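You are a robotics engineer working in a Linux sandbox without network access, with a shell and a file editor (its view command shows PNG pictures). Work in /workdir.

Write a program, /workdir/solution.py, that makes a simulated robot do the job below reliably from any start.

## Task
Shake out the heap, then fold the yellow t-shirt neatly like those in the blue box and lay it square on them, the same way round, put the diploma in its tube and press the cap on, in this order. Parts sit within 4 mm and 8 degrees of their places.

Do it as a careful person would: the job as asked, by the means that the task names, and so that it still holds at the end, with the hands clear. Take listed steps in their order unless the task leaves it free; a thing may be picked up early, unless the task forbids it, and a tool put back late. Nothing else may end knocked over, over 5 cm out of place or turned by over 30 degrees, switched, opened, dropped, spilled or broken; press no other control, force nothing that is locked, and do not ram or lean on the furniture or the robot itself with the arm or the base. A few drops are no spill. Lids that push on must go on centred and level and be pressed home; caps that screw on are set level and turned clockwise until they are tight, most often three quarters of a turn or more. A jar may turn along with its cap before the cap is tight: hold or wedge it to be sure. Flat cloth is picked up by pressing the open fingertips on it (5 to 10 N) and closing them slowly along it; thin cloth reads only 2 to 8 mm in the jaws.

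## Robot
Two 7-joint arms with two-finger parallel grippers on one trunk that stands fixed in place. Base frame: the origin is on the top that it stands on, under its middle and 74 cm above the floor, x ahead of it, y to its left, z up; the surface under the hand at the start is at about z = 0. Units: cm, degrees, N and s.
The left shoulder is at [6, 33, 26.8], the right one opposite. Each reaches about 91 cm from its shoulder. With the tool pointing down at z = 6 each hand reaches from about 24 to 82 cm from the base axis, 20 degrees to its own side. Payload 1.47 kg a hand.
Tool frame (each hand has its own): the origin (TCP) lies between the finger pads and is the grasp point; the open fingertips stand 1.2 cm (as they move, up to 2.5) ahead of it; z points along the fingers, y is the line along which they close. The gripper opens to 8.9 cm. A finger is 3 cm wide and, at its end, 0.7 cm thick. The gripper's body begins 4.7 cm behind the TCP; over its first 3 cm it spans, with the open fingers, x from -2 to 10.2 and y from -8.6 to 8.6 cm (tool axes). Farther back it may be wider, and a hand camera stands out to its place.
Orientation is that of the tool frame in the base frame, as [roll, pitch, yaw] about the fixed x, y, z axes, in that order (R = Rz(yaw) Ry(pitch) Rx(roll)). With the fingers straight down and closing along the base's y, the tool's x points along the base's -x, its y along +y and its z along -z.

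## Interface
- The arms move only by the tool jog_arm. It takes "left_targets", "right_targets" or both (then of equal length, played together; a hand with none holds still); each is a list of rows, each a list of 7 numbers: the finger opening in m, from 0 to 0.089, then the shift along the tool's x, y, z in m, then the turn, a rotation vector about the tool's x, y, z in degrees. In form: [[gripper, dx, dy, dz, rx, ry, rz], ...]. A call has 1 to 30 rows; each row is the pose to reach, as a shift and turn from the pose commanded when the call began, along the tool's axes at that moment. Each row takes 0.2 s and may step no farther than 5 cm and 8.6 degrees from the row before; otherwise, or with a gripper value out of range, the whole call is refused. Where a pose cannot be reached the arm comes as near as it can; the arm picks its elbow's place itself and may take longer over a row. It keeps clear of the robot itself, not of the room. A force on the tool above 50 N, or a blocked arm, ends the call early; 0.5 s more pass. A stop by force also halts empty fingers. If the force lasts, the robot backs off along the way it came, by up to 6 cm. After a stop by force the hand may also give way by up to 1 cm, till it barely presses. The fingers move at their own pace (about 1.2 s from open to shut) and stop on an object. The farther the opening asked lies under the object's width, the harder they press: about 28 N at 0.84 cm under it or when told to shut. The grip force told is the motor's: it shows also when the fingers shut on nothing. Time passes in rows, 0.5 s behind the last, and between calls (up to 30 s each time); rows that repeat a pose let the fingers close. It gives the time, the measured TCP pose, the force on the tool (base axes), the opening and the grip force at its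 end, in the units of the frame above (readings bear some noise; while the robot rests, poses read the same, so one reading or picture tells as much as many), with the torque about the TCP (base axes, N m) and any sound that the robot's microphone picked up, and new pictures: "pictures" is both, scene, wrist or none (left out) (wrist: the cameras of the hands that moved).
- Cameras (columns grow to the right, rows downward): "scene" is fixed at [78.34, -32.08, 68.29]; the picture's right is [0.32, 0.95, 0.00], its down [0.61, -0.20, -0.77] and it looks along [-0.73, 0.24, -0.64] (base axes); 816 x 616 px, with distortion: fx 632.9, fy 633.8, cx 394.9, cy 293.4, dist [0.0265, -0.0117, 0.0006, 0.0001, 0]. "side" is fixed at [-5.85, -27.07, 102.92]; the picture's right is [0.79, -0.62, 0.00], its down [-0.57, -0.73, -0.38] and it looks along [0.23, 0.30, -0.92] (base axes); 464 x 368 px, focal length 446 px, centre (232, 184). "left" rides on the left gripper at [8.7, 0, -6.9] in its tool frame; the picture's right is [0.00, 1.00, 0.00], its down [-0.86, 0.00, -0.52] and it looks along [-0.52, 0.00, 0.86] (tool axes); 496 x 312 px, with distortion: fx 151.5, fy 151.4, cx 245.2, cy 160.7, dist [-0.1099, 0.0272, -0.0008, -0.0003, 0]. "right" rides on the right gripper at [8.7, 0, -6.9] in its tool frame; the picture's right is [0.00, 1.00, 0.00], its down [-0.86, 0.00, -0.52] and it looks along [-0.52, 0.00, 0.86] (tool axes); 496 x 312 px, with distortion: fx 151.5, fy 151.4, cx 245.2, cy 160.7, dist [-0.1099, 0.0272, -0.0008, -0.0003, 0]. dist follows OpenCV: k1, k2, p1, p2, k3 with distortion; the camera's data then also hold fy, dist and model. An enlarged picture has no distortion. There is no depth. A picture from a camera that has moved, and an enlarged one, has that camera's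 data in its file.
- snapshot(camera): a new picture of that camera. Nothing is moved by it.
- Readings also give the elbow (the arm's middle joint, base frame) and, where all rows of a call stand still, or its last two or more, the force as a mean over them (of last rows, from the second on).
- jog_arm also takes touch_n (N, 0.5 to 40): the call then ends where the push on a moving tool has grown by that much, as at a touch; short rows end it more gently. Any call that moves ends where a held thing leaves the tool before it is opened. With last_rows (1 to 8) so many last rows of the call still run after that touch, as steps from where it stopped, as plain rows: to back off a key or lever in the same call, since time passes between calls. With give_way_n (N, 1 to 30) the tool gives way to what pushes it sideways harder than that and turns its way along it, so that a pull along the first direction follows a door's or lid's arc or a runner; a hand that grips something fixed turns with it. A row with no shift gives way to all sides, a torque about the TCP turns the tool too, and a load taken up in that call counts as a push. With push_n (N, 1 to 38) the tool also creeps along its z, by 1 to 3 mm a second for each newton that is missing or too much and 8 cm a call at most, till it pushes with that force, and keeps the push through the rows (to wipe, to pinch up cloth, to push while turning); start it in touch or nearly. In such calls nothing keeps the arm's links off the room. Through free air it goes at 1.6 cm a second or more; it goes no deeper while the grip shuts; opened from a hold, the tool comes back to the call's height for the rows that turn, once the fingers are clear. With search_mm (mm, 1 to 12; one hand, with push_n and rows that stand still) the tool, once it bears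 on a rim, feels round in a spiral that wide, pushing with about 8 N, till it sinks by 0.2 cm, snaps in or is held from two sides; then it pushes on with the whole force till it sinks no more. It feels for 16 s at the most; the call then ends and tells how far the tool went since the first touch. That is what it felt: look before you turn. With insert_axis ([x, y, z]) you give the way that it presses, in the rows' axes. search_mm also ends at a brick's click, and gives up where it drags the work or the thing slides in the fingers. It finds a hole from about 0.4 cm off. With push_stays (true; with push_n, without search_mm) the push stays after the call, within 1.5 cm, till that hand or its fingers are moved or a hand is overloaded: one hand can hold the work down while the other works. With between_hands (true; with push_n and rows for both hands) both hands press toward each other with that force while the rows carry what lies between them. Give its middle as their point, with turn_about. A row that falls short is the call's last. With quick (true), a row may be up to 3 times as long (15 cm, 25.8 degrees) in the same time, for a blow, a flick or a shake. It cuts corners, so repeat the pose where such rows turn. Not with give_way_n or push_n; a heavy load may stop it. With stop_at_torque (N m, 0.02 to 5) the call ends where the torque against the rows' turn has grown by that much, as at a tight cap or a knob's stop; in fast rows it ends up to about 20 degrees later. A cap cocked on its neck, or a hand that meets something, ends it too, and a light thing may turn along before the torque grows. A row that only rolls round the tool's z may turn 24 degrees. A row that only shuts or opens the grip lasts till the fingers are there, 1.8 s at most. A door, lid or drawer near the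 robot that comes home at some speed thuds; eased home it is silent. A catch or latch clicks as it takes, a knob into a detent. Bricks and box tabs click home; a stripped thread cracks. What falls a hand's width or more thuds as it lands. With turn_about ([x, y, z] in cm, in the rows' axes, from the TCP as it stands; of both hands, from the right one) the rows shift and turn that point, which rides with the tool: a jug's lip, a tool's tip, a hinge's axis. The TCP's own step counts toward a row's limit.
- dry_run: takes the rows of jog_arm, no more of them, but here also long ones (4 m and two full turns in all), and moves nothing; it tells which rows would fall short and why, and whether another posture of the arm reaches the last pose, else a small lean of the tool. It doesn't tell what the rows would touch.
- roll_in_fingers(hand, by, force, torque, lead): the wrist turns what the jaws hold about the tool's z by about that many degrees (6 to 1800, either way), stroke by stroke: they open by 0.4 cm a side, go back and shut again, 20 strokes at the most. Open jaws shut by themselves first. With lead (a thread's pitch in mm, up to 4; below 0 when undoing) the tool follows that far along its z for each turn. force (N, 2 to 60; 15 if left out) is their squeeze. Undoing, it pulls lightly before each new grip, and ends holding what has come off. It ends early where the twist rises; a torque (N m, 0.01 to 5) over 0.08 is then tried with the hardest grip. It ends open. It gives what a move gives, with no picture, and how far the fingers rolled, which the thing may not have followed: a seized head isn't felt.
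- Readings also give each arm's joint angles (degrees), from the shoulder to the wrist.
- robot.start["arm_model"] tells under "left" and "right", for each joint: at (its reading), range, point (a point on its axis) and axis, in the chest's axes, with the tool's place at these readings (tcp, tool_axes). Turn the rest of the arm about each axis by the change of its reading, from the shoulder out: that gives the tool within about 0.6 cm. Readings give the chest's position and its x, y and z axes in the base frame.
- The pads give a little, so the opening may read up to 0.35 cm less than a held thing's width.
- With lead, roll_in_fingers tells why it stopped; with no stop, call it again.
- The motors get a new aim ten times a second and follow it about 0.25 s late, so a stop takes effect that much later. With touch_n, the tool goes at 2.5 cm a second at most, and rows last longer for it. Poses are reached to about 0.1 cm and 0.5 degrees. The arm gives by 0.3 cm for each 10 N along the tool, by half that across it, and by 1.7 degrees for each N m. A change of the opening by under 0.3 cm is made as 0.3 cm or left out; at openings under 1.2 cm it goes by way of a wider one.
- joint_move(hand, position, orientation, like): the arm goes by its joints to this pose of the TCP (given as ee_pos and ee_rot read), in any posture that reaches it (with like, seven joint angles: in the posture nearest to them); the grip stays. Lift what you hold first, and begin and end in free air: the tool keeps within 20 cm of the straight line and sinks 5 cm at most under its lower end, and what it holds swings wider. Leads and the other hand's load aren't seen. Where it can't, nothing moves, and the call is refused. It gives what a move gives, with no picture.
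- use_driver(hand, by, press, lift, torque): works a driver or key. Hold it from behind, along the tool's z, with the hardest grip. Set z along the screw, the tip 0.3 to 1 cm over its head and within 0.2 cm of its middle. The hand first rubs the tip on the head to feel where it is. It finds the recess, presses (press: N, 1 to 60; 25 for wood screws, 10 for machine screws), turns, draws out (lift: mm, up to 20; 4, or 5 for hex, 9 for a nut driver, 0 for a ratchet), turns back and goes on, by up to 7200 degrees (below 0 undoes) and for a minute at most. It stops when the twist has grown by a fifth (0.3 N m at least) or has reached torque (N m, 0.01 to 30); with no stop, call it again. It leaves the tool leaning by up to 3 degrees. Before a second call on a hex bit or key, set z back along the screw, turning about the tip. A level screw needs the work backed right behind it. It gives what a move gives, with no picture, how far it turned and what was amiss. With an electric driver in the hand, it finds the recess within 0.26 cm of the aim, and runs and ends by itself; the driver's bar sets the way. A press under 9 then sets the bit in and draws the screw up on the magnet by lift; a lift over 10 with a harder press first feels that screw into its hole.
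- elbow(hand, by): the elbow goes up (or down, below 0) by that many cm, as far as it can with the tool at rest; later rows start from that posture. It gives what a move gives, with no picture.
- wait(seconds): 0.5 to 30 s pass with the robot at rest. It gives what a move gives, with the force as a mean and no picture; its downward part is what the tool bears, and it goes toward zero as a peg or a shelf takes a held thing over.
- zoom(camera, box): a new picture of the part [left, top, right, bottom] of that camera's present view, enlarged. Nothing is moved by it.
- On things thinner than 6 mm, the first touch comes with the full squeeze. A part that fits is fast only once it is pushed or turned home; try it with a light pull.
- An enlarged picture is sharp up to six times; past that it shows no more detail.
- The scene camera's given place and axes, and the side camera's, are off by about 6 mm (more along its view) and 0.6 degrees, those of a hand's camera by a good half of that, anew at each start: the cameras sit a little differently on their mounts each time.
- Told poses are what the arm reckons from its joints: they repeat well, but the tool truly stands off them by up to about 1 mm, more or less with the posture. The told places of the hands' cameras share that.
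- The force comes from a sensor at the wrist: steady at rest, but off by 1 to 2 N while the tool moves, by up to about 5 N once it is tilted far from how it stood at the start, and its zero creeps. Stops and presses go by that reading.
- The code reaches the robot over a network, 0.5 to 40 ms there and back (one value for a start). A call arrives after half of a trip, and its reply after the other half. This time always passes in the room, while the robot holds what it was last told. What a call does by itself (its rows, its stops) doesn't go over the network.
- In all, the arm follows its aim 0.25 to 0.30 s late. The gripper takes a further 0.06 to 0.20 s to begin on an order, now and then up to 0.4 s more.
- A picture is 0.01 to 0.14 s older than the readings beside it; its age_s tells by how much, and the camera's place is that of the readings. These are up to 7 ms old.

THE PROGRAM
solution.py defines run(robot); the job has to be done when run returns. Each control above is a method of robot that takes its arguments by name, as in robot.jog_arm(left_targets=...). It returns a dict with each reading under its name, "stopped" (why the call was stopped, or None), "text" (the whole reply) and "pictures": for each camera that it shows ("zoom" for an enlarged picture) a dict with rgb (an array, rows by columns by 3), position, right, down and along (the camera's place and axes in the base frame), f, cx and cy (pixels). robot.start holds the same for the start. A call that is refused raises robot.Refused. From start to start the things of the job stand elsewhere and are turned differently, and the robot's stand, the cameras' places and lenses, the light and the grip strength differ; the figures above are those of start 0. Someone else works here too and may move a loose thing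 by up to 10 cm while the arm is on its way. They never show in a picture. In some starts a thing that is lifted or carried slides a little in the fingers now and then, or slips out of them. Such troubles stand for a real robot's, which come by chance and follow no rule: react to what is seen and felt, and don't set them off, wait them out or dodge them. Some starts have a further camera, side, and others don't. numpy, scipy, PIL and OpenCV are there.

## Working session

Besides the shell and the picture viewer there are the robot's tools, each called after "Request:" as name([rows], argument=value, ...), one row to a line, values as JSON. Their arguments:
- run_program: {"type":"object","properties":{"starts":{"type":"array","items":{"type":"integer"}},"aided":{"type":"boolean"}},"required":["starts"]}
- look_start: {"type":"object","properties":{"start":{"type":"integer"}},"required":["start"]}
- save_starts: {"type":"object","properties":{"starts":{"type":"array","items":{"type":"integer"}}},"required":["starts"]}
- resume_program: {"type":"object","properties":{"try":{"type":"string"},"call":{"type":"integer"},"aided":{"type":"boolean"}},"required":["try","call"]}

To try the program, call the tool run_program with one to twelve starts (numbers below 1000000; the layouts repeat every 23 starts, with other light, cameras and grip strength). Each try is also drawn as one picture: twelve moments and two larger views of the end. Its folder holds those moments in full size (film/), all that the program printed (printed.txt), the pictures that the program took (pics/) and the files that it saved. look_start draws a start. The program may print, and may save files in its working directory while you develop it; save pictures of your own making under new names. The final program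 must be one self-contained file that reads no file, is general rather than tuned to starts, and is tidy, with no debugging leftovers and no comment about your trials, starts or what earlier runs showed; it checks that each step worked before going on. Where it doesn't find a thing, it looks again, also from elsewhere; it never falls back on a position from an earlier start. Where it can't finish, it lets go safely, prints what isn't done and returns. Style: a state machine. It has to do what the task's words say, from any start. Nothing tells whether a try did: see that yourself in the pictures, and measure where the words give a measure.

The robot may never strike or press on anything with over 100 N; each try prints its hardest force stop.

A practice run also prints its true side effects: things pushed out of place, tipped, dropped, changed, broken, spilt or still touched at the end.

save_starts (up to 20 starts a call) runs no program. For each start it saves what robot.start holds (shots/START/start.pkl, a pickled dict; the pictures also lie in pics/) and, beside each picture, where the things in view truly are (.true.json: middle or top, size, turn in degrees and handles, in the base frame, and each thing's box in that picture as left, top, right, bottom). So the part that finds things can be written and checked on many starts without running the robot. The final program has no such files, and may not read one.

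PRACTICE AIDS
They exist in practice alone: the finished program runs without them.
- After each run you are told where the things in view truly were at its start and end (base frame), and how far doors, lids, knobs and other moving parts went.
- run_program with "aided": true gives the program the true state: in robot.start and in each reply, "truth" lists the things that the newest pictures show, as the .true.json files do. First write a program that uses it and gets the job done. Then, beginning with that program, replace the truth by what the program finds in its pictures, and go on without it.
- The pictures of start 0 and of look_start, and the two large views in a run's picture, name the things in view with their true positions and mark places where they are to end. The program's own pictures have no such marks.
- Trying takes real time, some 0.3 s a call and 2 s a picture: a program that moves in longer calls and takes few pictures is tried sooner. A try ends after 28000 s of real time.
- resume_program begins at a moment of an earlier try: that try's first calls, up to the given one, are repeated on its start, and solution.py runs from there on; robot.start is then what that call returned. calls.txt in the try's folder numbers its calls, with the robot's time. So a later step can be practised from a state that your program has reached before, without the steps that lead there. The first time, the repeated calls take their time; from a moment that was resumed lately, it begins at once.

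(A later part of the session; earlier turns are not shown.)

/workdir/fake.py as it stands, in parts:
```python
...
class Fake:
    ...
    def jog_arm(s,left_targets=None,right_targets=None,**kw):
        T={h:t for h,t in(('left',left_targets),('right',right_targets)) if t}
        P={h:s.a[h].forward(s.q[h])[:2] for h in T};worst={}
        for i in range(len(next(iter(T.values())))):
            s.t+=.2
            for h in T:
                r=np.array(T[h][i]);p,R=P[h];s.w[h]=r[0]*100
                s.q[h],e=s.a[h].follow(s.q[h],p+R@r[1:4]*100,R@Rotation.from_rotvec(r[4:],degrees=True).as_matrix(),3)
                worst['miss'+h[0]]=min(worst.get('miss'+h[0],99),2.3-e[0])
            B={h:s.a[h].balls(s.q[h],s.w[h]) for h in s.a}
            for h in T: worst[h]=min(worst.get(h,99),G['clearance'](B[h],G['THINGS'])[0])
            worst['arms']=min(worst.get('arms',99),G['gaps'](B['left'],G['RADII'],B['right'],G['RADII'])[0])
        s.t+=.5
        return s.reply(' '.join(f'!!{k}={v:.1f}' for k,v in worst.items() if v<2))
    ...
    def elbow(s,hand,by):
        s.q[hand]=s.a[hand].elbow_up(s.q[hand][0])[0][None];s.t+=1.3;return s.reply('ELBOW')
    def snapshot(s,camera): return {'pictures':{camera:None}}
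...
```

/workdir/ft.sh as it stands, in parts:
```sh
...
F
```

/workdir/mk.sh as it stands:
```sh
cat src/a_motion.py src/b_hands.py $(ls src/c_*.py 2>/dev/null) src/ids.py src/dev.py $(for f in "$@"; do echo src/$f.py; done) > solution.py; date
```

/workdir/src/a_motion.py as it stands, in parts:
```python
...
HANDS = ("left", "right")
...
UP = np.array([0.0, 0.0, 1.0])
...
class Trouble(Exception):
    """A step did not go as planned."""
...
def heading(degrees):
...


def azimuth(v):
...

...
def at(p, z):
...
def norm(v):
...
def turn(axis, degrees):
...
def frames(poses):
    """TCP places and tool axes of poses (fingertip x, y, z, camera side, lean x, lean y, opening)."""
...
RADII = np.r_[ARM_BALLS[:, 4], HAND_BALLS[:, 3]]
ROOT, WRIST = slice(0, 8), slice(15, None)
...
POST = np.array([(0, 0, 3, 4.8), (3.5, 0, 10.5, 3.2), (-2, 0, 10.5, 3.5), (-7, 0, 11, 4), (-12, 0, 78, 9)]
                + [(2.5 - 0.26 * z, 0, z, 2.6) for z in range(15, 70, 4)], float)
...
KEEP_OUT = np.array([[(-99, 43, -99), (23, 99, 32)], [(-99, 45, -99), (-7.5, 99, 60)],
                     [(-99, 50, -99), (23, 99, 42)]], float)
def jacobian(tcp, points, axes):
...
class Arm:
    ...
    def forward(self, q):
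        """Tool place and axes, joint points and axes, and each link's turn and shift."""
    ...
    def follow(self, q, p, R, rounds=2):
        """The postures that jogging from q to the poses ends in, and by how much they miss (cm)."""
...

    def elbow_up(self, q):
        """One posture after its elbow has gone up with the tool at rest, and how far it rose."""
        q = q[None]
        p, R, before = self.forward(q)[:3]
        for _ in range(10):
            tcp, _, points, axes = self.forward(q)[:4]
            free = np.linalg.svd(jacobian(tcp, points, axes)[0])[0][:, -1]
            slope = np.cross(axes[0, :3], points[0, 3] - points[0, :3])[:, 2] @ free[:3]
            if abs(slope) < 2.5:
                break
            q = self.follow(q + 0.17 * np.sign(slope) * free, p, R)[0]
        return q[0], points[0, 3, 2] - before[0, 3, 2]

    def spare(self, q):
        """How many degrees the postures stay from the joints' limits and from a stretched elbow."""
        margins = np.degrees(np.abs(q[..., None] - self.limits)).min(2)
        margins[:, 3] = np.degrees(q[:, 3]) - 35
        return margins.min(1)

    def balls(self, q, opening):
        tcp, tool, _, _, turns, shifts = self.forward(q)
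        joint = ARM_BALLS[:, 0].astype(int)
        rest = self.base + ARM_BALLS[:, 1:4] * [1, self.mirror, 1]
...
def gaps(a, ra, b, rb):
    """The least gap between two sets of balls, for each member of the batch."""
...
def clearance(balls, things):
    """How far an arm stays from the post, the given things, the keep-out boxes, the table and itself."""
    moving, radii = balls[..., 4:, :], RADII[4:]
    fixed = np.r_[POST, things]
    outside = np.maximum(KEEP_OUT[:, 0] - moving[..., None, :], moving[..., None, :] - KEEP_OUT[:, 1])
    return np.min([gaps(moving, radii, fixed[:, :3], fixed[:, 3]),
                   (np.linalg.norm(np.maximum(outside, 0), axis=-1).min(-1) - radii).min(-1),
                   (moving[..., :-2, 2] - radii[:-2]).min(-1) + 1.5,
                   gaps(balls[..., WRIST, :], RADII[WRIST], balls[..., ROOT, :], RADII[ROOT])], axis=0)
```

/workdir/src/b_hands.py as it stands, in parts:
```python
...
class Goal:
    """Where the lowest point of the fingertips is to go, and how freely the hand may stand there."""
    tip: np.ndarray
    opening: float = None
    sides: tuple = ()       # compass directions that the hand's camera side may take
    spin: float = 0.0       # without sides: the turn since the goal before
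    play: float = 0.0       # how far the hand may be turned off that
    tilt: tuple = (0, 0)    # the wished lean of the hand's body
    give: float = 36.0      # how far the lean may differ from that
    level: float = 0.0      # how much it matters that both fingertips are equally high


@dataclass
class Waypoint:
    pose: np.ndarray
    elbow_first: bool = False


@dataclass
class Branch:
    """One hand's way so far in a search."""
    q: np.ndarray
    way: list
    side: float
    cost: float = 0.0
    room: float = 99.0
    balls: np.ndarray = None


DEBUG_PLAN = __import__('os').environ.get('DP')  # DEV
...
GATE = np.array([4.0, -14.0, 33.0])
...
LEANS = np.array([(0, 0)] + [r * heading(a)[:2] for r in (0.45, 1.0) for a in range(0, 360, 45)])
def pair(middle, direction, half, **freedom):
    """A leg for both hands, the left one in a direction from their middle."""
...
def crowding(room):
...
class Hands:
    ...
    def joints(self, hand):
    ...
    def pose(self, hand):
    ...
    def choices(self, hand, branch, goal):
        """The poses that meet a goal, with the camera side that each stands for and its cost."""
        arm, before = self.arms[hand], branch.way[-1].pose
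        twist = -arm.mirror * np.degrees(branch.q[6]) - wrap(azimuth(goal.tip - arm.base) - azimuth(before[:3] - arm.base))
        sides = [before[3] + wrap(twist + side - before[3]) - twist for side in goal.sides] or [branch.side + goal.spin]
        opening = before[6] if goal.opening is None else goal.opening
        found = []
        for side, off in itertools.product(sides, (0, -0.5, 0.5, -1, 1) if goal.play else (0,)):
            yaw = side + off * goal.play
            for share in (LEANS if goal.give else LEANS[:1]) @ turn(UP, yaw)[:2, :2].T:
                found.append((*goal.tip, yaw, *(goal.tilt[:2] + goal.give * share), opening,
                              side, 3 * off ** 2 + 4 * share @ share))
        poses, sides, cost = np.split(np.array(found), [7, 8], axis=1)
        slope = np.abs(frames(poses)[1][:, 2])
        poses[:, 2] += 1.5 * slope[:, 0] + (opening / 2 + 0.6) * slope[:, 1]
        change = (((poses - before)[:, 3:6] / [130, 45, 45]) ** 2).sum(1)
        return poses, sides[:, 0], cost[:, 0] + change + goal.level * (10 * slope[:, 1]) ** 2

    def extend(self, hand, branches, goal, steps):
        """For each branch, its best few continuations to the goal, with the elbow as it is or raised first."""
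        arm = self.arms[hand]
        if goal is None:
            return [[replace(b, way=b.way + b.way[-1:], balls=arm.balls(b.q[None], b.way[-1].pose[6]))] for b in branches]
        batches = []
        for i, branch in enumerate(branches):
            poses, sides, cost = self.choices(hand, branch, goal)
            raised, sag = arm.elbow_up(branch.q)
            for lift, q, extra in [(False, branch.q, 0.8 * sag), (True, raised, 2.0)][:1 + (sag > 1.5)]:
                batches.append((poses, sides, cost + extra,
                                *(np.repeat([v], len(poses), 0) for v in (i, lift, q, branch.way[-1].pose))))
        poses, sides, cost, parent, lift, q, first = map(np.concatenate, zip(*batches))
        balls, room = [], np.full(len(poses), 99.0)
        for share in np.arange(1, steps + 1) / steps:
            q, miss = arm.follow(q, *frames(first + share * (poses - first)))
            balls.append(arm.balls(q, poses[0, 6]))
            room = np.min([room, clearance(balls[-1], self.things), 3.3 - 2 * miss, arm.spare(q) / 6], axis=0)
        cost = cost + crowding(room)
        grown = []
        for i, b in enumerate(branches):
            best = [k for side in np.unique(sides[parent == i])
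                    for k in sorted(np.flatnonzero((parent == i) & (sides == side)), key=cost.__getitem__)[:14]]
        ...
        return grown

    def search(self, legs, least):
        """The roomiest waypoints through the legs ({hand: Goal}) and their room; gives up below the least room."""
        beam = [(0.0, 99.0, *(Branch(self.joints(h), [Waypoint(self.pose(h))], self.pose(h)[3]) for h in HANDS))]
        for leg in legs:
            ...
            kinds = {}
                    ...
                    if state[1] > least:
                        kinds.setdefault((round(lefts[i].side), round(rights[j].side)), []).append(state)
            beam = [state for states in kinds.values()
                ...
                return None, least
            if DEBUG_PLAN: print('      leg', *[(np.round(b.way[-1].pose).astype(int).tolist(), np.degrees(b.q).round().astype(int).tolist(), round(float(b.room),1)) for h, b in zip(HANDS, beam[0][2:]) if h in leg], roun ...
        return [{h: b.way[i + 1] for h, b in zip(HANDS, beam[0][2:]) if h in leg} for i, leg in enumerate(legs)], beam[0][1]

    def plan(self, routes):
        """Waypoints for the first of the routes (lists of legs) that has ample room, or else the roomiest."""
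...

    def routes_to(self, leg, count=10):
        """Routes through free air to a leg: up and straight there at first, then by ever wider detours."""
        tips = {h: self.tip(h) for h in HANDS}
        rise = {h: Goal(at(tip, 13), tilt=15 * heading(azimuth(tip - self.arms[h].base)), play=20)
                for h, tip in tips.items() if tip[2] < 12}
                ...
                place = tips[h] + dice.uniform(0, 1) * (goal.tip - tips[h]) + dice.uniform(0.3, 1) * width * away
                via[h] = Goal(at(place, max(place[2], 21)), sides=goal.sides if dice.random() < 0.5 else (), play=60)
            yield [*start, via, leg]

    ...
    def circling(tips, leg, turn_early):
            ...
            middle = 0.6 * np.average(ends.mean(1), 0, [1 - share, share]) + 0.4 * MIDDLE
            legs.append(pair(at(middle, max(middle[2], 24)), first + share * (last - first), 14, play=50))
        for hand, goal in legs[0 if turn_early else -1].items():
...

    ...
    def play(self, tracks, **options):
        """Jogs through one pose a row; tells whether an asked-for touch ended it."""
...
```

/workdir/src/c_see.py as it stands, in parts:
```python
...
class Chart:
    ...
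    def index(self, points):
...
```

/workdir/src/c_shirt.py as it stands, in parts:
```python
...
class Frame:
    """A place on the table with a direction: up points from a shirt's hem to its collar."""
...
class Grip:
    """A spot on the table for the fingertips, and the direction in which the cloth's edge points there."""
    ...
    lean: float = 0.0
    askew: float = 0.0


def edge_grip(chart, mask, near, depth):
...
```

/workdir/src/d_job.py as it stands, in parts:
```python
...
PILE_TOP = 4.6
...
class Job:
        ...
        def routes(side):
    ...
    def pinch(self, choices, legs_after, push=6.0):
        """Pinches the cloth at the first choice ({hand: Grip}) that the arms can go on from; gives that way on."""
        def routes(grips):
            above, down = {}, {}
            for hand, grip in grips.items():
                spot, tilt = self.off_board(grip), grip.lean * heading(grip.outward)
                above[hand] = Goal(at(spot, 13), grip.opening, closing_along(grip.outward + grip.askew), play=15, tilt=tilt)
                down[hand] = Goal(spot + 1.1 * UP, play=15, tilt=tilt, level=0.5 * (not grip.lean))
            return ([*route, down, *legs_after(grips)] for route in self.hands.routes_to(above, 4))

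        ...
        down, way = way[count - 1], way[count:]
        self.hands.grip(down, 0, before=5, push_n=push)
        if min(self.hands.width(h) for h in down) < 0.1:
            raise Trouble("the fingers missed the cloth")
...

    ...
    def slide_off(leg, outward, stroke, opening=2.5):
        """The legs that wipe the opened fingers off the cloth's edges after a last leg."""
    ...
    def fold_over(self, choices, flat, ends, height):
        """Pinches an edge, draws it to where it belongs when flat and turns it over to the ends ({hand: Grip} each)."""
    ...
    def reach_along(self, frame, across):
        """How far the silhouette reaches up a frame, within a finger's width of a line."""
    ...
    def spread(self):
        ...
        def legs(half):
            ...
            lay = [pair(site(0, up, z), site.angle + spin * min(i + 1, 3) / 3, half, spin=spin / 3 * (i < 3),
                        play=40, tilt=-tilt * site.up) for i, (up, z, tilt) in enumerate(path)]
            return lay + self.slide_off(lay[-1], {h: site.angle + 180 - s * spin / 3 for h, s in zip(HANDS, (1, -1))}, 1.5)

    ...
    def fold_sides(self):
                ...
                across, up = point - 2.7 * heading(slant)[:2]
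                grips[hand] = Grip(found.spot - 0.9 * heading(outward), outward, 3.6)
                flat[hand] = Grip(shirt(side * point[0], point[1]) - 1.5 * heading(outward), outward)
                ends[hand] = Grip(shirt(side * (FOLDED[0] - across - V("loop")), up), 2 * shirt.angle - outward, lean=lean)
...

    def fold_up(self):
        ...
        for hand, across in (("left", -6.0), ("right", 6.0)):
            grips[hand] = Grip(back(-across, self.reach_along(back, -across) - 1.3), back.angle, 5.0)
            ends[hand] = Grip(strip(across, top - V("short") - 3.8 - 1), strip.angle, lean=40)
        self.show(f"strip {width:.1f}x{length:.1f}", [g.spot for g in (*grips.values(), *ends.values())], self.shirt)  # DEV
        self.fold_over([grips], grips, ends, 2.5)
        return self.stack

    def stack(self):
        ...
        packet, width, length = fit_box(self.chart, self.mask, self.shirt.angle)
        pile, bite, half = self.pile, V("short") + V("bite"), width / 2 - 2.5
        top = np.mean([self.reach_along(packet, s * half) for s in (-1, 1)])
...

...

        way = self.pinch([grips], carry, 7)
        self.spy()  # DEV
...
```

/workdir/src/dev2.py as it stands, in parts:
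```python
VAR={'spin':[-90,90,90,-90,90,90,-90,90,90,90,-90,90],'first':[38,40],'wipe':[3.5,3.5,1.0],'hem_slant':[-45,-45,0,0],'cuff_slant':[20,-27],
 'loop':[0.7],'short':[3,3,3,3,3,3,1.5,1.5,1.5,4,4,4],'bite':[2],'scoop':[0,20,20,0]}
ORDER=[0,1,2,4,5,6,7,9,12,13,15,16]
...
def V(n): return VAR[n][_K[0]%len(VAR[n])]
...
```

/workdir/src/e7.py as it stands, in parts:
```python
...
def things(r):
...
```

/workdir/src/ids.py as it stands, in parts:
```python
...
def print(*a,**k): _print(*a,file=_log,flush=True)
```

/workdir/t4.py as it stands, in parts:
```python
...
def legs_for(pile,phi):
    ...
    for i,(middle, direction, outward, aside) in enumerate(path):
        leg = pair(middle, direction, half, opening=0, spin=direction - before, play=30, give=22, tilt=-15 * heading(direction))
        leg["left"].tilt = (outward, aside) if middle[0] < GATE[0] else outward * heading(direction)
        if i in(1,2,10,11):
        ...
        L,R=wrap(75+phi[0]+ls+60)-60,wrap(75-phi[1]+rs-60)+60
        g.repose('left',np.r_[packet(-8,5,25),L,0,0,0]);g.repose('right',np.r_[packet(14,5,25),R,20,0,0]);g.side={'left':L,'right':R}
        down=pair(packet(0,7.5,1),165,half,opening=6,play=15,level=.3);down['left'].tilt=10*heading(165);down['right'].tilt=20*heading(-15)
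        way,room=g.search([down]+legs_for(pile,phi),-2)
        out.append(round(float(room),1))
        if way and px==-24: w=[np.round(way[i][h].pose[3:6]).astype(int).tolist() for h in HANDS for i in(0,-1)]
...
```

```bash
cd /workdir && DP=1 python t4.py '[((0,0),-90,90),((0,45),-90,90)]' 1 | tr -d ' '
```

```text
leg([20,15,3,-15,8,-29,6],[56,1,3,149,-9,59,50],-1.8)([33,12,2,172,35,-7,6],[40,40,6,95,28,69,-142],3.3)-1.8
leg([19,12,7,-45,-10,-7,0],[62,-29,6,167,-13,45,31],-1.9)([32,8,8,165,23,1,0],[48,25,1,105,18,67,-125],3.3)-1.9
leg([17,4,16,-30,-15,-6,0],[62,-27,16,150,-9,60,52],-1.9)([30,1,17,150,24,-1,0],[46,5,-3,117,18,76,-114],3.3)-1.9
leg([19,-1,24,-55,-13,0,0],[67,-25,10,136,-10,66,24],-1.9)([29,-9,25,125,20,-4,0],[41,-17,-6,127,13,84,-92],3.3)-1.9
leg([26,2,27,-105,-6,-1,0],[74,-24,-12,129,-11,73,-38],-1.9)([26,-11,28,90,7,-22,0],[34,-44,-4,145,21,73,-64],3.3)-1.9
leg([30,-1,30,-160,15,14,0],[86,-15,-39,117,11,75,-115],-1.9)([20,-9,29,20,-12,-9,0],[17,-65,29,146,27,81,13],3.2)-1.9
leg([23,-10,30,-180,52,7,0],[82,24,-48,88,53,116,-143],-1.9)([9,-10,29,-15,-15,0,0],[48,-62,29,143,12,89,80],3.2)-1.9
leg([5,-15,30,-180,60,0,0],[100,17,-41,100,60,106,-128],-1.9)([-9,-15,29,0,-15,0,0],[98,-46,28,135,7,95,117],3.2)-1.9
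leg([-8,-17,31,-167,73,-5,0],[105,19,-35,104,73,105,-111],-1.9)([-20,-19,29,13,-15,-3,0],[101,-37,43,124,12,94,123],3.2)-1.9
leg([-12,-21,25,-154,79,9,0],[108,24,-31,111,89,94,-113],-1.9)([-24,-27,24,26,-13,-7,0],[131,-27,37,131,6,83,136],3.2)-1.9
leg([-13,-19,21,-154,74,3,0],[110,26,-31,111,84,92,-112],-1.9)([-25,-25,19,26,-13,-7,0],[129,-23,39,135,4,74,137],3.2)-1.9
leg([-17,-12,16,-154,83,-15,0],[108,35,-26,113,83,105,-112],-1.9)([-29,-18,15,26,-20,7,0],[121,6,37,119,-5,78,134],3.2)-1.9
leg([-19,-6,11,-154,76,-27,0],[112,38,-25,114,77,103,-110],-1.9)([-31,-12,10,26,-27,20,0],[122,33,33,96,-10,89,133],3.2)-1.9
leg([-20,-5,8,-154,73,-29,0],[114,40,-24,115,76,100,-111],-1.9)([-32,-10,7,26,-24,16,0],[123,34,31,98,-14,82,134],3.2)-1.9
(0,0)-9090[-1.9][[-22,4,-31],[-154,73,-29],[165,35,-9],[26,-24,16]]
leg([20,15,3,0,-10,-33,6],[48,0,22,152,-23,60,88],-2.0)([33,12,3,128,29,-18,6],[38,32,8,109,37,54,-108],3.3)-2.0
leg([19,12,8,0,-10,-7,0],[53,-30,16,167,-5,45,70],-2.0)([32,8,8,120,24,-6,0],[45,22,2,111,24,62,-87],3.3)-2.0
leg([17,4,16,-30,-15,-6,0],[60,-28,18,150,-8,59,51],-2.0)([30,1,16,142,14,-4,0],[44,-2,2,126,15,64,-103],3.3)-2.0
leg([19,-1,24,-55,-13,0,0],[64,-26,11,136,-9,66,23],-2.0)([29,-9,25,125,20,-4,0],[38,-17,-3,127,13,84,-93],3.3)-2.0
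leg([26,2,27,-105,-6,-1,0],[72,-24,-10,129,-10,73,-39],-2.0)([26,-11,28,90,7,-22,0],[31,-43,-2,145,22,74,-66],3.3)-2.0
leg([30,-1,30,-160,15,14,0],[84,-15,-37,117,12,76,-115],-2.0)([20,-9,29,20,-12,-9,0],[15,-67,30,146,28,82,11],3.2)-2.0
leg([23,-10,30,-180,52,7,0],[80,23,-45,88,52,115,-143],-2.0)([9,-10,29,-15,-15,0,0],[45,-63,30,143,14,89,78],3.2)-2.0
leg([5,-15,30,-180,60,0,0],[97,16,-38,100,59,105,-127],-2.0)([-9,-15,29,0,-15,0,0],[95,-47,30,135,8,95,115],3.2)-2.0
leg([-8,-17,31,-167,73,-5,0],[103,19,-32,104,73,104,-110],-2.0)([-20,-19,29,13,-15,-3,0],[129,-27,25,125,1,92,137],3.2)-2.0
leg([-12,-21,25,-154,79,9,0],[106,23,-28,111,88,93,-113],-2.0)([-24,-27,24,26,-13,-7,0],[135,-26,33,131,4,83,138],3.2)-2.0
leg([-13,-19,21,-154,74,3,0],[107,26,-28,111,83,91,-112],-2.0)([-25,-25,19,26,-13,-7,0],[134,-21,35,135,2,74,138],3.2)-2.0
leg([-17,-12,16,-154,71,-11,0],[111,26,-26,117,77,92,-109],-2.0)([-29,-18,15,48,-20,7,0],[129,6,29,119,-4,77,111],3.2)-2.0
leg([-19,-6,11,-169,73,-32,0],[109,39,-22,110,73,103,-120],-2.0)([-31,-12,10,71,-27,20,0],[127,31,27,97,-7,88,86],3.2)-2.0
leg([-20,-5,8,-169,70,-34,0],[110,41,-20,111,72,100,-120],-2.0)([-32,-10,7,71,-24,16,0],[127,33,26,98,-11,81,87],3.2)-2.0
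(0,45)-9090[-2.0][[0,-10,-33],[-169,70,-34],[128,29,-18],[71,-24,16]]
```

```bash
cd /workdir && cat >> src/dev.py <<'F'
def why(arm,q,w,things):
    b=arm.balls(q[None],w)[0];m=b[4:];r=RADII[4:];o=np.maximum(KEEP_OUT[:,0]-m[:,None],m[:,None]-KEEP_OUT[:,1])
    k=np.linalg.norm(np.maximum(o,0),axis=-1)-r[:,None]
    d={'post':gaps(m,r,POST[:,:3],POST[:,3]),'things':gaps(m,r,things[:,:3],things[:,3]) if len(things) else 9,'keep%d'%k.min(0).argmin():k.min(),'table':(m[:-2,2]-r[:-2]).min()+1.5,'self':gaps(b[WRIST],RADII[WRIST],b[ROOT],RADII[ROOT]),'lim':arm.spare(q[None])[0]/6}
    return ','.join(f'{n}={v:.1f}' for n,v in d.items() if v<2)
F
sed -i "s/round(float(b.room),1)) for h, b/round(float(b.room),1), why(self.arms[h], b.q, b.way[-1].pose[6], self.things)) for h, b/" src/b_hands.py; sh mk.sh d_job dev2; DP=1 python t4.py '[((0,0),-90,90)]' 1 | tr -d ' ' | head -3
```

```text
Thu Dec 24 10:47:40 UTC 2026
leg([20,15,3,-15,8,-29,6],[56,1,3,149,-9,59,50],-1.8,'')([33,12,2,172,35,-7,6],[40,40,6,95,28,69,-142],3.3,'')-1.8
leg([19,12,7,-45,-10,-7,0],[62,-29,6,167,-13,45,31],-1.9,'')([32,8,8,165,23,1,0],[48,25,1,105,18,67,-125],3.3,'')-1.9
leg([17,4,16,-30,-15,-6,0],[62,-27,16,150,-9,60,52],-1.9,'')([30,1,17,150,24,-1,0],[46,5,-3,117,18,76,-114],3.3,'')-1.9
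```

```bash
cd /workdir && sed -i "s/np.r_\[packet(-8,5,25),L,0,0,0\]/np.r_[packet(-7,5,10),L,0,-15,0]/" t4.py; export OMP_NUM_THREADS=1 OPENBLAS_NUM_THREADS=1;  DP=1 python t4.py '[((0,0),-90,90)]' 1 | tr -d ' ' | head -3
python - <<'F'
import sys
sys.argv=sys.argv[:1]
exec(open('fake.py').read());globals().update({k:v for k,v in G.items() if k not in('print',)})
r=Fake(0);a=r.a['left']
for q in ([62,-29,6,167,-13,45,31],[58,-15,4,160,-10,50,40],[56,1,3,149,-9,59,50]):
    q=np.radians(q);print(why(a,q,6,np.zeros((0,4))),clearance(a.balls(q[None],6),np.zeros((0,4))))
F
```

```text
leg([20,15,2,-8,-23,-7,6],[51,-25,21,178,-32,29,91],3.3,'')([33,12,2,165,35,-9,6],[40,39,5,97,30,67,-137],3.3,'')2.1
leg([19,12,7,-30,-7,-7,0],[65,-28,0,167,-13,46,44],3.2,'')([32,8,8,150,24,-1,0],[49,24,0,106,20,66,-113],3.3,'')2.6
leg([17,4,16,-30,-15,-6,0],[69,-27,10,150,-13,60,54],2.9,'')([30,1,17,150,24,-1,0],[46,5,-2,117,18,76,-114],3.3,'')2.6
 [3.20424372]
 [7.08375789]
 [6.19080616]
```

```bash
cd /workdir && export OMP_NUM_THREADS=1 OPENBLAS_NUM_THREADS=1
python t4.py '[((0,b),l,r) for b in(0,45,90) for l in(-90,) for r in(-90,90)]' 3 > /tmp/a.txt & python t4.py '[((40,b),l,r) for b in(0,45,90) for l in(-90,) for r in(-90,90)]' 3 >/tmp/b.txt; wait; cat /tmp/a.txt /tmp/b.txt
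```

```text
(0, 0) -90 -90 [-2.0] 
(0, 0) -90 90 [-0.9, -2.0, -2.0] [[-22, -3, -12], [-139, 74, -24], [165, 33, 3], [26, -29, 25]]
(0, 45) -90 -90 [-2.0] 
(0, 45) -90 90 [-1.3, -2.0, -2.0] [[-8, -23, -7], [-169, 58, -14], [120, 19, -5], [71, -29, 25]]
(0, 90) -90 -90 [-2.0] 
(0, 90) -90 90 [-1.2, -2.0, -2.0] [[-22, -16, -12], [-169, 58, -14], [68, 13, 10], [116, -29, 25]]
(40, 0) -90 -90 [-2.0] 
(40, 0) -90 90 [-0.4, -1.2, -2.0] [[25, 6, -3], [-209, 71, -33], [165, 35, -9], [26, -24, 16]]
(40, 45) -90 -90 [-2.0] 
(40, 45) -90 90 [-1.2, -1.2, -2.0] [[25, -15, -13], [-194, 63, -41], [120, 27, -19], [71, -24, 16]]
(40, 90) -90 -90 [-2.0] 
(40, 90) -90 90 [-1.6, -1.2, -2.0] [[32, -13, -13], [-209, 57, -13], [75, 5, -13], [116, -29, 25]]
```

```bash
cd /workdir && DP=1 python t4.py '[((0,45),-90,90)]' 3 | tr -d ' ' | sed "s/,''//g" | sed -n '4,15p;22,50p'
```

```text
leg([19,-1,24,-55,-13,0,0],[75,-25,2,136,-13,67,27],2.6)([29,-9,25,125,20,-4,0],[36,-17,-1,127,14,84,-94],3.3)2.5
leg([26,2,27,-120,-11,1,0],[85,-29,-18,133,-20,71,-45],2.0)([26,-11,28,90,7,-22,0],[31,-43,-1,145,22,74,-66],3.3)1.4
leg([30,-1,30,-160,20,8,0],[100,-8,-54,108,14,85,-115],2.0)([20,-9,29,20,-12,-9,0],[12,-68,31,145,30,83,9],3.2)-0.5
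leg([23,-10,30,-180,52,7,0],[87,26,-55,88,56,118,-145],2.0)([9,-10,30,0,-22,-7,0],[55,-69,29,148,9,83,70],3.2)-0.5
leg([5,-15,30,-180,70,0,0],[100,24,-47,99,69,116,-132],2.0)([-9,-15,29,0,-15,0,0],[98,-46,28,135,7,95,117],3.2)-0.5
leg([-8,-17,31,-167,84,-12,0],[105,29,-39,100,83,119,-111],2.0)([-20,-19,29,13,-15,-3,0],[104,-36,42,124,11,93,125],3.2)-0.5
leg([-12,-21,25,-154,91,5,0],[108,34,-34,108,97,110,-114],2.0,'keep0=2.0')([-24,-27,24,26,-13,-7,0],[111,-37,51,130,16,86,124],3.2)-0.5
leg([-13,-19,21,-154,86,-1,0],[109,36,-34,107,92,108,-114],1.8,'keep0=1.8')([-25,-25,19,26,-13,-7,0],[134,-21,35,135,2,74,138],3.2)-0.5
leg([-17,-12,16,-154,83,-15,0],[114,37,-33,113,85,109,-113],1.2,'keep0=1.2')([-29,-18,15,48,-20,7,0],[129,6,29,119,-4,77,111],3.2)-0.5
leg([-19,-6,11,-154,76,-27,0],[118,41,-32,114,80,107,-110],0.1,'post=0.1,keep0=0.7')([-31,-12,10,71,-27,20,0],[127,31,27,97,-7,88,85],3.2)-0.5
leg([-20,-5,7,-169,58,-14,0],[134,25,-38,129,78,79,-126],-1.3,'post=-1.3,keep0=-1.2')([-32,-10,7,71,-29,25,0],[128,41,25,87,-8,93,84],3.0)-1.3
leg([20,15,2,-8,-23,-7,6],[51,-25,21,178,-32,29,91],3.3)([33,12,2,120,15,-21,6],[42,24,9,122,40,34,-104],3.3)2.5
leg([5,-15,30,-180,70,0,0],[100,24,-47,99,69,116,-132],2.0)([-9,-15,29,0,-15,0,0],[98,-46,28,135,7,95,117],3.2)-0.5
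leg([-7,-19,30,-186,71,-8,0],[109,27,-41,96,76,110,-127],1.9,'keep0=1.9')([-21,-17,29,-6,-15,2,0],[96,-32,45,120,12,95,140],3.2)-0.5
leg([-19,-29,25,-177,71,2,0],[115,40,-34,84,91,92,-118],1.1,'keep0=1.1')([-32,-26,24,3,-5,4,0],[124,-16,40,123,13,76,156],3.2)-1.5
dead{'left':[-18.8,-27.1,19.1],'right':[-31.7,-24.4,19.1]}
leg([20,15,2,-8,-23,-7,6],[51,-25,21,178,-32,29,91],3.3)([33,12,2,120,15,-21,6],[42,24,9,122,40,34,-104],3.3)2.5
leg([19,12,8,-15,-12,-7,0],[64,-30,6,168,-16,45,65],2.7)([32,8,8,120,24,-6,0],[45,22,3,111,24,62,-87],3.3)2.5
leg([17,4,16,-15,-12,-7,0],[68,-25,10,148,-11,61,67],2.7)([30,1,17,142,21,4,0],[44,6,3,115,12,76,-100],3.3)2.4
leg([19,-1,24,-55,-13,0,0],[75,-25,2,136,-13,67,27],2.6)([29,-9,25,125,20,-4,0],[36,-17,-1,127,14,84,-94],3.3)2.5
leg([26,2,27,-120,-11,1,0],[85,-29,-18,133,-20,71,-45],2.0)([26,-11,28,90,7,-22,0],[31,-43,-1,145,22,74,-66],3.3)1.4
leg([30,-1,30,-160,20,8,0],[100,-8,-54,108,14,85,-115],2.0)([20,-9,29,20,-12,-9,0],[12,-68,31,145,30,83,9],3.2)-0.5
leg([23,-10,30,-180,52,7,0],[87,26,-55,88,56,118,-145],2.0)([9,-10,30,0,-22,-7,0],[55,-69,29,148,9,83,70],3.2)-0.5
leg([5,-15,30,-180,70,0,0],[100,24,-47,99,69,116,-132],2.0)([-9,-15,29,0,-15,0,0],[98,-46,28,135,7,95,117],3.2)-0.5
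leg([-7,-17,31,-175,73,-6,0],[110,24,-42,100,76,109,-118],1.6,'keep0=1.6')([-21,-19,29,5,-15,-1,0],[100,-34,43,122,11,94,131],3.2)-0.5
dead{'left':[-19.2,-32.7,23.6],'right':[-32.2,-34.9,23.6]}
(0,45)-9090[-1.3,-2.0,-2.0][[-8,-23,-7],[-169,58,-14],[120,19,-5],[71,-29,25]]
```

```bash
cd /workdir && python - <<'F'
s=open('src/b_hands.py').read()
s=s.replace("[(False, branch.q, 0.8 * sag), (True, raised, 2.0)][:1 + (sag > 1.5)]","[(False, branch.q, goal.poise * sag), (True, raised, 2.0)][:1 + (goal.poise * sag > 1.2)]")
s=s.replace("equally high\n","equally high\n    poise: float = 0.8      # how much it matters that the elbow is up\n")
open('src/b_hands.py','w').write(s)
s=open('t4.py').read()
s=s.replace("play=30, give=22, tilt=-15","play=45, give=26, tilt=-15")
s=s.replace('''leg["left"].tilt = (outward, aside) if middle[0] < GATE[0] else outward * heading(direction)''','''leg["left"].tilt = outward * heading(azimuth(GATE+[8,-1,0]-leg['left'].tip) if middle[0]<-5 else direction)
        leg['left'].poise=8 if 5<i<10 else .8''')
open('t4.py','w').write(s)
F
sh mk.sh d_job dev2; export OMP_NUM_THREADS=1 OPENBLAS_NUM_THREADS=1
python t4.py '[((0,b),l,r) for b in(0,45,90) for l in(-90,) for r in(-90,90)]' 3 > /tmp/a.txt & python t4.py '[((40,b),l,r) for b in(0,45,90) for l in(-90,) for r in(-90,90)]' 3 >/tmp/b.txt; wait; cat /tmp/a.txt /tmp/b.txt
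```

```text
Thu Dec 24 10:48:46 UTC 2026
(0, 0) -90 -90 [-2.0] 
(0, 0) -90 90 [-0.0, -0.0, -0.0] [[-22, -3, -12], [-176, 69, -33], [165, 33, 3], [26, -24, 14]]
(0, 45) -90 -90 [-2.0] 
(0, 45) -90 90 [-0.2, 0.5, -0.5] [[-8, -23, -7], [-176, 69, -33], [120, 15, -21], [71, -24, 14]]
(0, 90) -90 -90 [-2.0] 
(0, 90) -90 90 [0.5, 0.5, 0.5] [[-22, -16, -12], [-176, 69, -33], [68, 13, 10], [116, -29, 25]]
(40, 0) -90 -90 [-2.0] 
(40, 0) -90 90 [0.2, 1.6, 0.2] [[25, -15, -13], [-216, 70, -31], [165, 35, -9], [26, -24, 14]]
(40, 45) -90 -90 [-2.0] 
(40, 45) -90 90 [-0.3, -0.3, -1.2] [[25, -15, -13], [-216, 70, -31], [120, 27, -19], [48, -29, 25]]
(40, 90) -90 -90 [-2.0] 
(40, 90) -90 90 [-0.3, -0.3, -0.9] [[32, -13, -13], [-216, 70, -31], [75, 5, -13], [94, -29, 25]]
```

```bash
cd /workdir && python - <<'F'
s=open('src/a_motion.py').read()
a=s.index("    def elbow_up");b=s.index("    def spare")
s=s[:a]+'''    def elbow_up(self, q):
        """The postures after their elbows have gone up with the tool at rest, and how far they rose."""
        p, R, before = self.forward(q)[:3]
        for _ in range(8):
            tcp, _, points, axes = self.forward(q)[:4]
            free = np.linalg.svd(jacobian(tcp, points, axes))[0][:, :, -1]
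            slope = (np.cross(axes[:, :3], points[:, 3:4] - points[:, :3])[..., 2] * free[:, :3]).sum(1, keepdims=True)
            if np.abs(slope).max() < 2:
                break
            q = self.follow(q + np.sign(slope) * np.clip(0.12 * (np.abs(slope) - 1.5), 0, 0.22) * free, p, R, 1)[0]
        return q, points[:, 3, 2] - before[:, 3, 2]

    def sweep(self, q, first, last, steps, things):
        """Jogs between poses: the end postures and, for each step, the arm's balls and its margins (cm)."""
        balls, margins = [], []
        for share in np.arange(1, steps + 1) / steps:
            q, miss = self.follow(q, *frames(first + share * (last - first)))
            balls.append(self.balls(q, last[0, 6]).astype(np.float32))
            margins.append(np.c_[clearance(balls[-1], things), 3.3 - 2 * miss, self.spare(q) / 6])
        return q, np.stack(balls, 1), np.stack(margins, 1)

'''+s[b:]
a=s.index("    return np.min([gaps(moving")
s=s[:a]+'''    return np.c_[gaps(moving, radii, fixed[:, :3], fixed[:, 3]),
                 (np.linalg.norm(np.maximum(outside, 0), axis=-1).min(-1) - radii).min(-1),
                 (moving[..., :-2, 2] - radii[:-2]).min(-1) + 1.5,
                 gaps(balls[..., WRIST, :], RADII[WRIST], balls[..., ROOT, :], RADII[ROOT])]
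'''
open('src/a_motion.py','w').write(s)

s=open('src/b_hands.py').read()
s=s.replace('''that the elbow is up
''','''that the elbow is up
    drift: float = 0.0      # how far the hands of this leg may shift together

    def poses(self, turns, opening):
        """The poses for camera sides and leans, and how much the fingertips' slant counts against each."""
        poses = np.c_[np.tile(self.tip, (len(turns), 1)), turns, np.full(len(turns), opening)]
        slope = frames(poses)[1][:, 2]
        poses[:, 2] += np.abs(slope[:, :2]) @ [1.5, opening / 2 + 0.6]
        return poses, self.level * 10 * slope[:, 1]
''')
s=s.replace('''    pose: np.ndarray
    elbow_first: bool = False
''','''    pose: np.ndarray
    side: float
    elbow_first: bool = False
    steps: int = 1
''')
s=s.replace('''    way: list
    side: float
''','''    way: list
''')
a=s.index("        found = []\n");b=s.index("    def search(")
s=s[:a]+'''        found = []
        for side, off in itertools.product(sides, (0, -0.5, 0.5, -1, 1) if goal.play else (0,)):
            yaw = side + off * goal.play
            for share in (LEANS if goal.give else LEANS[:1]) @ turn(UP, yaw)[:2, :2].T:
                found.append((yaw, *(goal.tilt[:2] + goal.give * share), side, 3 * off ** 2 + 4 * share @ share))
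        found = np.array(found)
        poses, slant = goal.poses(found[:, :3], opening)
        return poses, found[:, 3], found[:, 4] + (((poses - before)[:, 3:6] / [130, 45, 45]) ** 2).sum(1) + slant ** 2

    def extend(self, hand, branches, goal, steps):
        """For each branch, its best few continuations to the goal, with the elbow as it is or raised first."""
        arm = self.arms[hand]
        if goal is None:
            return [[replace(b, way=b.way + b.way[-1:], balls=arm.balls(b.q[None], b.way[-1].pose[6]))] for b in branches]
        batches = []
        for i, (branch, raised, sag) in enumerate(zip(branches, *arm.elbow_up(np.array([b.q for b in branches])))):
            poses, sides, cost = self.choices(hand, branch, goal)
            for lift, q, extra in [(False, branch.q, goal.poise * sag), (True, raised, 2.0)][:1 + (goal.poise * sag > 1.2)]:
                batches.append((poses, sides, cost + extra,
                                *(np.repeat([v], len(poses), 0) for v in (i, lift, q, branch.way[-1].pose))))
        poses, sides, cost, parent, lift, q, first = map(np.concatenate, zip(*batches))
        q, balls, margins = arm.sweep(q, first, poses, steps, self.things)
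        room = margins.min((1, 2))
        cost = cost + crowding(room)
        grown = []
        for i, b in enumerate(branches):
            best = [k for side in np.unique(sides[parent == i])
                    for k in sorted(np.flatnonzero((parent == i) & (sides == side)), key=cost.__getitem__)[:14]]
            grown.append([Branch(q[k], b.way + [Waypoint(poses[k], sides[k], lift[k], steps)], b.cost + cost[k],
                                 min(b.room, room[k]), balls[k]) for k in best])
        return grown

'''+s[b:]
s=s.replace("or [branch.side + goal.spin]","or [branch.way[-1].side + goal.spin]")
s=s.replace("Branch(self.joints(h), [Waypoint(self.pose(h))], self.pose(h)[3])","Branch(self.joints(h), [Waypoint(self.pose(h), self.pose(h)[3])])")
s=s.replace("(round(lefts[i].side), round(rights[j].side))","tuple(round(b.way[-1].side) for b in state[2:])")
a=s.index("    def plan(");b=s.index("    def routes_to(")
s=s[:a]+'''    def rehearse(self, legs, way, changes):
        """Tries a batch of changes (per leg: a shift, then turn and lean of each hand): poses, shortfalls and room."""
        count = len(changes)
        q = {h: np.tile(self.joints(h), (count, 1)) for h in HANDS}
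        now = {h: self.pose(h) for h in HANDS}
        balls = {h: self.arms[h].balls(q[h], now[h][6])[:, None] for h in HANDS}
        poses, margins, costs = [], [], []
        for leg, points, change in zip(legs, way, changes.reshape(count, -1, 3, 3).swapaxes(0, 1)):
            balls = {h: b[:, -1:] for h, b in balls.items()}
            for h, point in points.items():
                goal, first = leg[h], now[h]
                freedom = np.array([goal.play, goal.give, goal.give]) + 1e-9
                now[h], slant = goal.poses(point.pose[3:6] + freedom * change[:, 1 + HANDS.index(h)], point.pose[6])
                now[h][:, :3] += goal.drift * change[:, 0] * [1, 1, 0.4]
                q[h] = self.arms[h].elbow_up(q[h])[0] if point.elbow_first else q[h]
                q[h], balls[h], margin = self.arms[h].sweep(q[h], first, now[h], point.steps, self.things)
                used = np.c_[change[:, 0], (now[h][:, 3:6] - [point.side, *goal.tilt[:2]]) / np.maximum(freedom, 1)]
                margins.append(margin.reshape(count, -1))
                costs += [used * (1 + 0.5 * used ** 4), 0.5 * slant[:, None]]
            margins.append(gaps(balls["left"], RADII, balls["right"], RADII))
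            poses.append({h: now[h] for h in points})
        margins = np.hstack(margins)
        return poses, np.hstack([np.maximum(0, 2.8 - margins) + 2 * np.maximum(0, 1.8 - margins), *costs]), margins.min(1)

    def ease(self, legs, way):
        """Works a tight way loose within its goals' freedom: the new waypoints and their room."""
        change = np.zeros(9 * len(legs))
        unit = np.eye(len(change))
        for _ in range(8):
            errors = self.rehearse(legs, way, np.r_[[change], change + 0.03 * unit])[1]
            slopes = (errors[1:] - errors[0]) / 0.03
            steps = [np.linalg.solve(slopes @ slopes.T + damping * unit, slopes @ errors[0]) for damping in 4.0 ** np.arange(7)]
            poses, after, room = self.rehearse(legs, way, change - steps)
            best = np.linalg.norm(after, axis=1).argmin()
            change = change - steps[best]
            if DEBUG_PLAN: print('      ease', norm(after[best]), room[best])  # DEV
            if norm(after[best]) > 0.96 * norm(errors[0]) or room[best] > 2.2:
                break
        return [{h: replace(point, pose=new[h][best]) for h, point in points.items()} for points, new in zip(way, poses)], room[best]

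    def plan(self, routes):
        """Waypoints for the first of the routes (lists of legs) that has ample room, or else the roomiest."""
        best, room = None, 0.4
        for tried, legs in enumerate(routes):
            way, found = self.search(legs, room - 4)
            if way and found < 1.8:
                way, found = max((way, found), self.ease(legs, way), key=lambda result: result[1])
            if found > room:
                best, room = way, found
            if room > max(0.8, 1.7 - 0.2 * tried):
                break
        self.info = f"<{tried} {room:.1f}>"  # DEV
        if best is None:
            print("   refused", [{h[0]: np.round(g.tip).tolist() for h, g in leg.items()} for leg in legs[:4]])  # DEV
            raise Trouble("no clear way for the arms")
        return best

'''+s[b:]
s=s.replace("14, play=50))","14, play=50, drift=8))").replace("else (), play=60)","else (), play=60, drift=6)")
s=s.replace("heading(azimuth(tip - self.arms[h].base)), play=20)","heading(azimuth(tip - self.arms[h].base)), play=20, drift=3)")
open('src/b_hands.py','w').write(s)
s=open('src/d_job.py').read()
s=s.replace("level=0.5 *","level=0.7 *")
open('src/d_job.py','w').write(s)
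s=open('fake.py').read()
s=s.replace("elbow_up(s.q[hand][0])[0][None]","elbow_up(s.q[hand])[0]")
open('fake.py','w').write(s)
s=open('t4.py').read()
s=s.replace("        way,room=g.search([down]+legs_for(pile,phi),-2)\n        out.append(round(float(room),1))","""        t0=time.time();LL=[down]+legs_for(pile,phi);way,room=g.search(LL,-4);t1=time.time();r0=room
        if way: way,room=g.ease(LL,way)
        out.append(f'{r0:.1f}>{room:.1f}({t1-t0:.0f}+{time.time()-t1:.0f}s)')""").replace("play=45, give=26,","play=45, give=26, drift=5*(1<i<8),")
open('t4.py','w').write(s)
F
sh mk.sh d_job dev2; export OMP_NUM_THREADS=1 OPENBLAS_NUM_THREADS=1
python t4.py '[((0,b),l,r) for b in(0,45,90) for l in(-90,) for r in(90,)]' 3 > /tmp/a.txt & python t4.py '[((40,b),l,r) for b in(0,45,90) for l in(-90,) for r in(90,)]' 3 >/tmp/b.txt; wait; cat /tmp/a.txt /tmp/b.txt
```

```text
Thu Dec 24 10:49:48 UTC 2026
(0, 0) -90 90 ['-0.0>1.5(1+4s)', '-0.0>2.5(1+2s)', '-0.0>2.1(1+4s)'] [[-22, -2, -14], [-167, 62, -37], [164, 33, 3], [11, -29, 25]]
(0, 45) -90 90 ['0.5>1.9(1+3s)', '0.5>2.2(2+2s)', '0.5>2.5(2+3s)'] [[-10, -18, -7], [-161, 60, -37], [120, 18, -8], [70, -29, 22]]
(0, 90) -90 90 ['0.5>1.8(2+3s)', '0.5>2.4(2+3s)', '0.5>2.2(2+3s)'] [[-21, -19, -11], [-159, 60, -36], [74, 22, 10], [116, -29, 24]]
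(40, 0) -90 90 ['1.0>2.0(2+4s)', '1.8>2.4(2+1s)', '1.4>2.2(2+1s)'] [[25, -14, -6], [-191, 54, -40], [165, 30, -10], [26, -25, 18]]
(40, 45) -90 90 ['-0.3>1.8(1+3s)', '-0.3>2.3(1+1s)', '-0.3>2.5(1+2s)'] [[25, -15, -9], [-191, 58, -43], [113, 19, -6], [71, -24, 15]]
(40, 90) -90 90 ['-0.3>1.7(1+3s)', '-0.3>2.5(1+2s)', '-0.3>2.6(2+3s)'] [[31, -12, -6], [-194, 56, -40], [75, 16, -4], [116, -25, 17]]
```

```bash
cd /workdir && python - <<'F'
s=open('src/d_job.py').read()
a=s.index("        pile, bite, half =");b=s.index("        way = self.pinch([grips], carry, 7)")
s=s[:a]+'''        pile, slants = self.pile, dict(zip(HANDS, V("slants")))
        end = np.mean([self.reach_along(packet, s * 6.5) for s in (-1, 1)]) - V("short") - V("bite")
        grips, held = {}, {}
        for hand, side in zip(HANDS, (-1, 1)):
            held[hand] = width / 2 - 2.5 - 1.2 * bool(slants[hand])
            line = Frame(packet(side * held[hand], end), packet.angle + slants[hand])
            opening = min(8.0, self.reach_along(line, 0) + 0.8)
            grips[hand] = Grip(line(0, opening / 2), line.angle, opening, V("scoop"), sweep=1.0)
        self.show(f"packet {width:.1f}x{length:.1f}", [g.spot + s * g.opening / 2 * heading(g.outward) for s in (1, -1) for g in grips.values()])  # DEV
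        hang, half, off = end + length / 2, sum(held.values()) / 2, (held["left"] - held["right"]) / 2

        def carry(_):
            first, last = packet.angle + 90, pile.angle - 90
            path = [(packet(-off, end - 1, 0.45 * hang), first, 10), (packet(0, end - 0.55 * hang, hang), first, 10),
                    (packet(2, end - hang, hang + 8), first - 25, 15), (self.site(4, 20, 27), 90, 20), (self.site(3, 19, 29), 35, 30),
                    (GATE + [12, 4, -4], 0, 45), (GATE + [-6, -1, -4], 0, 60), (GATE + [-18, -4, -4], last / 2, 65),
                    (pile(off, end - hang - 2, PILE_TOP + hang + 3), last, 70),
                    (pile(off, end - hang, PILE_TOP + hang - 1.5), last, 65),
                    (pile(off, end - 0.5 * hang, PILE_TOP + 0.62 * hang), last, 62),
                    (pile(off, end - 2, PILE_TOP + 4.5), last, 55), (pile(off, end, PILE_TOP + 1.5), last, 50)]
            legs, before = [], first
            for i, (middle, direction, outward) in enumerate(path):
                leg = pair(middle, direction, half, opening=0, spin=direction - before, play=45, give=26,
                           tilt=-15 * heading(direction), drift=4 * (1 < i < 8))
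                leg["left"].tilt = outward * heading(azimuth(GATE + [8, -1, 0] - leg["left"].tip) if i > 6 else direction)
                leg["left"].poise = 8 if 5 < i < 9 else 0.8
                for hand, goal in leg.items():
                    goal.spin -= slants[hand] / 2 * (i in (1, 2, 10, 11))
                legs.append(leg)
                before = direction
            for leg, tilt in zip(legs[-3:], (15, 30, 35)):
                leg["right"].tilt = tilt * heading(pile.angle - slants["right"]) - 10 * pile.across
            return legs + self.slide_off(legs[-1], {"left": pile.angle - 50, "right": pile.angle - slants["right"]}, 2.0, 4.0)

'''+s[b:]
s=s.replace('''        def routes(grips):
            above, down = {}, {}
''','''        def routes(grips):
            above, down = {}, {}
            middle = sum(grip.spot for grip in grips.values()) / len(grips)
''')
s=s.replace('''                above[hand] = Goal(at(spot, 13)''','''                edge = heading(grip.outward + grip.askew + 90)
                tilt = tilt + 3 * ((spot - middle) @ edge) * edge * (norm(spot - middle) < 9)
                above[hand] = Goal(at(spot, 10)''')
s=s.replace("level=0.7 * (not grip.lean))","level=0.7, dip=grip.lean * heading(grip.outward))")
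s=s.replace('''        self.hands.grip(down, 0, before=5, push_n=push)
''','''        tracks = {}
        for hand in down:
            pose = self.hands.pose(hand)
            grip = min(choices[0].values(), key=lambda grip: norm(grip.spot - pose[:3]))
            shut = np.r_[-grip.sweep * grip.opening / 2 * heading(grip.outward), 0, 0, 0, -grip.opening]
            tracks[hand] = [pose + share * shut for share in (0, 0, 0, 0, 0.16, 0.32, 0.48, 0.64, 1, 1, 1, 1)]
        self.hands.play(tracks, push_n=push)
''')
s=s.replace("outward, 3.6)","outward, 3.6, sweep=V('sweep'))").replace("back.angle, 5.0)","back.angle, 5.0, sweep=V('sweep'))")
s=s.replace("- 1.5 * heading(outward), outward)","- 2.3 * heading(outward), outward)")
s=s.replace("self.fold_over([grips], grips, ends, 2.5)","self.fold_over([grips], {h: Grip(g.spot + 2.5 * strip.up, 0) for h, g in grips.items()}, ends, 2.5)")
s=s.replace("play=40, tilt=-tilt * site.up)","play=40, tilt=-tilt * site.up, drift=3 * (i < 2))")
open('src/d_job.py','w').write(s)
s=open('src/c_shirt.py').read()
s=s.replace("    askew: float = 0.0\n","    askew: float = 0.0\n    sweep: float = 0.0\n")
open('src/c_shirt.py','w').write(s)
s=open('src/b_hands.py').read()
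s=s.replace("equally high\n","equally high\n    dip: tuple = (0, 0)     # ... or as high as with this lean\n")
s=s.replace('''        slope = frames(poses)[1][:, 2]
        poses[:, 2] += np.abs(slope[:, :2]) @ [1.5, opening / 2 + 0.6]
        return poses, self.level * 10 * slope[:, 1]
''','''        R = frames(poses)[1]
        poses[:, 2] += np.abs(R[:, 2, :2]) @ [1.5, opening / 2 + 0.6]
        return poses, 10 * self.level * R[:, :, 1] @ np.r_[np.radians(self.dip[:2]), 1]
''')
open('src/b_hands.py','w').write(s)
s=open('src/dev2.py').read()
s=s.replace("'scoop':[0,20,20,0]}","'scoop':[4,12,12,4],'sweep':[1,1,0],'slants':[(0,0),(40,-45),(0,-45),(40,-90)]}").replace("'loop':[0.7]","'loop':[1.3,1.3,0.7]")
open('src/dev2.py','w').write(s)
s=open('fake.py').read()
s=s.replace("G['THINGS'])[0])","G['THINGS']).min())")
open('fake.py','w').write(s)
F
sh ft.sh
```

```text
0 204.7|37 el 11 88:pinchmissr=0.4 106:pinch<1 1.9> 156:look<1 2.2> 161:pinch<1 1.6>
1f 218.5|68 el 14 115:pinch<0 1.9> 120:pinchmissr=0.4,right=0.7 136:pinch<0 1.7> 157:pinch<0 1.9> 174:look<1 2.5> 178:pinch<0 1.9>
2 179.6|90 el 10 97:pinch<0 1.9> 139:look<1 2.6> 143:pinch<0 1.8>
4f 217.3|112 el 15 133:pinch<0 1.8> 172:look<1 2.6> 177:pinch<0 1.9> 180:pincharms=0.0 185:stackarms=0.6
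5 186.9|131 el 8 79:pinch<0 1.9> 124:pinch<0 1.9> 144:look<0 1.8>arms=0.4 149:pinch<0 1.9>
6f 233.4|156 el 13 187:look<0 1.8>arms=0.6 196:pincharms=0.8 200:stackarms=1.0
7 183.2|27 el 10 142:look<1 2.3>
9 182.0|52 el 10 135:look<1 2.9> 143:pincharms=0.4 144:stackarms=0.9
12 192.2|81 el 11 50:pinch<0 1.8> 107:pinch<0 1.9> 145:look<1 2.5> 150:pinch<0 1.8> 187:look<1 1.8>
13f 219.4|108 el 11 50:pinch<0 1.9> 117:pinchmissr=0.7,right=1.0 134:pinch<1 2.5> 178:look<1 2.4> 183:pinch<0 1.7> 185:pincharms=-0.6 191:stackarms=-0.1
15 183.6|128 el 11 142:look<0 1.7>arms=0.4
16 177.6|150 el 8 130:look<0 1.8>arms=-0.0 141:pincharms=-0.0 143:stackarms=0.8
```

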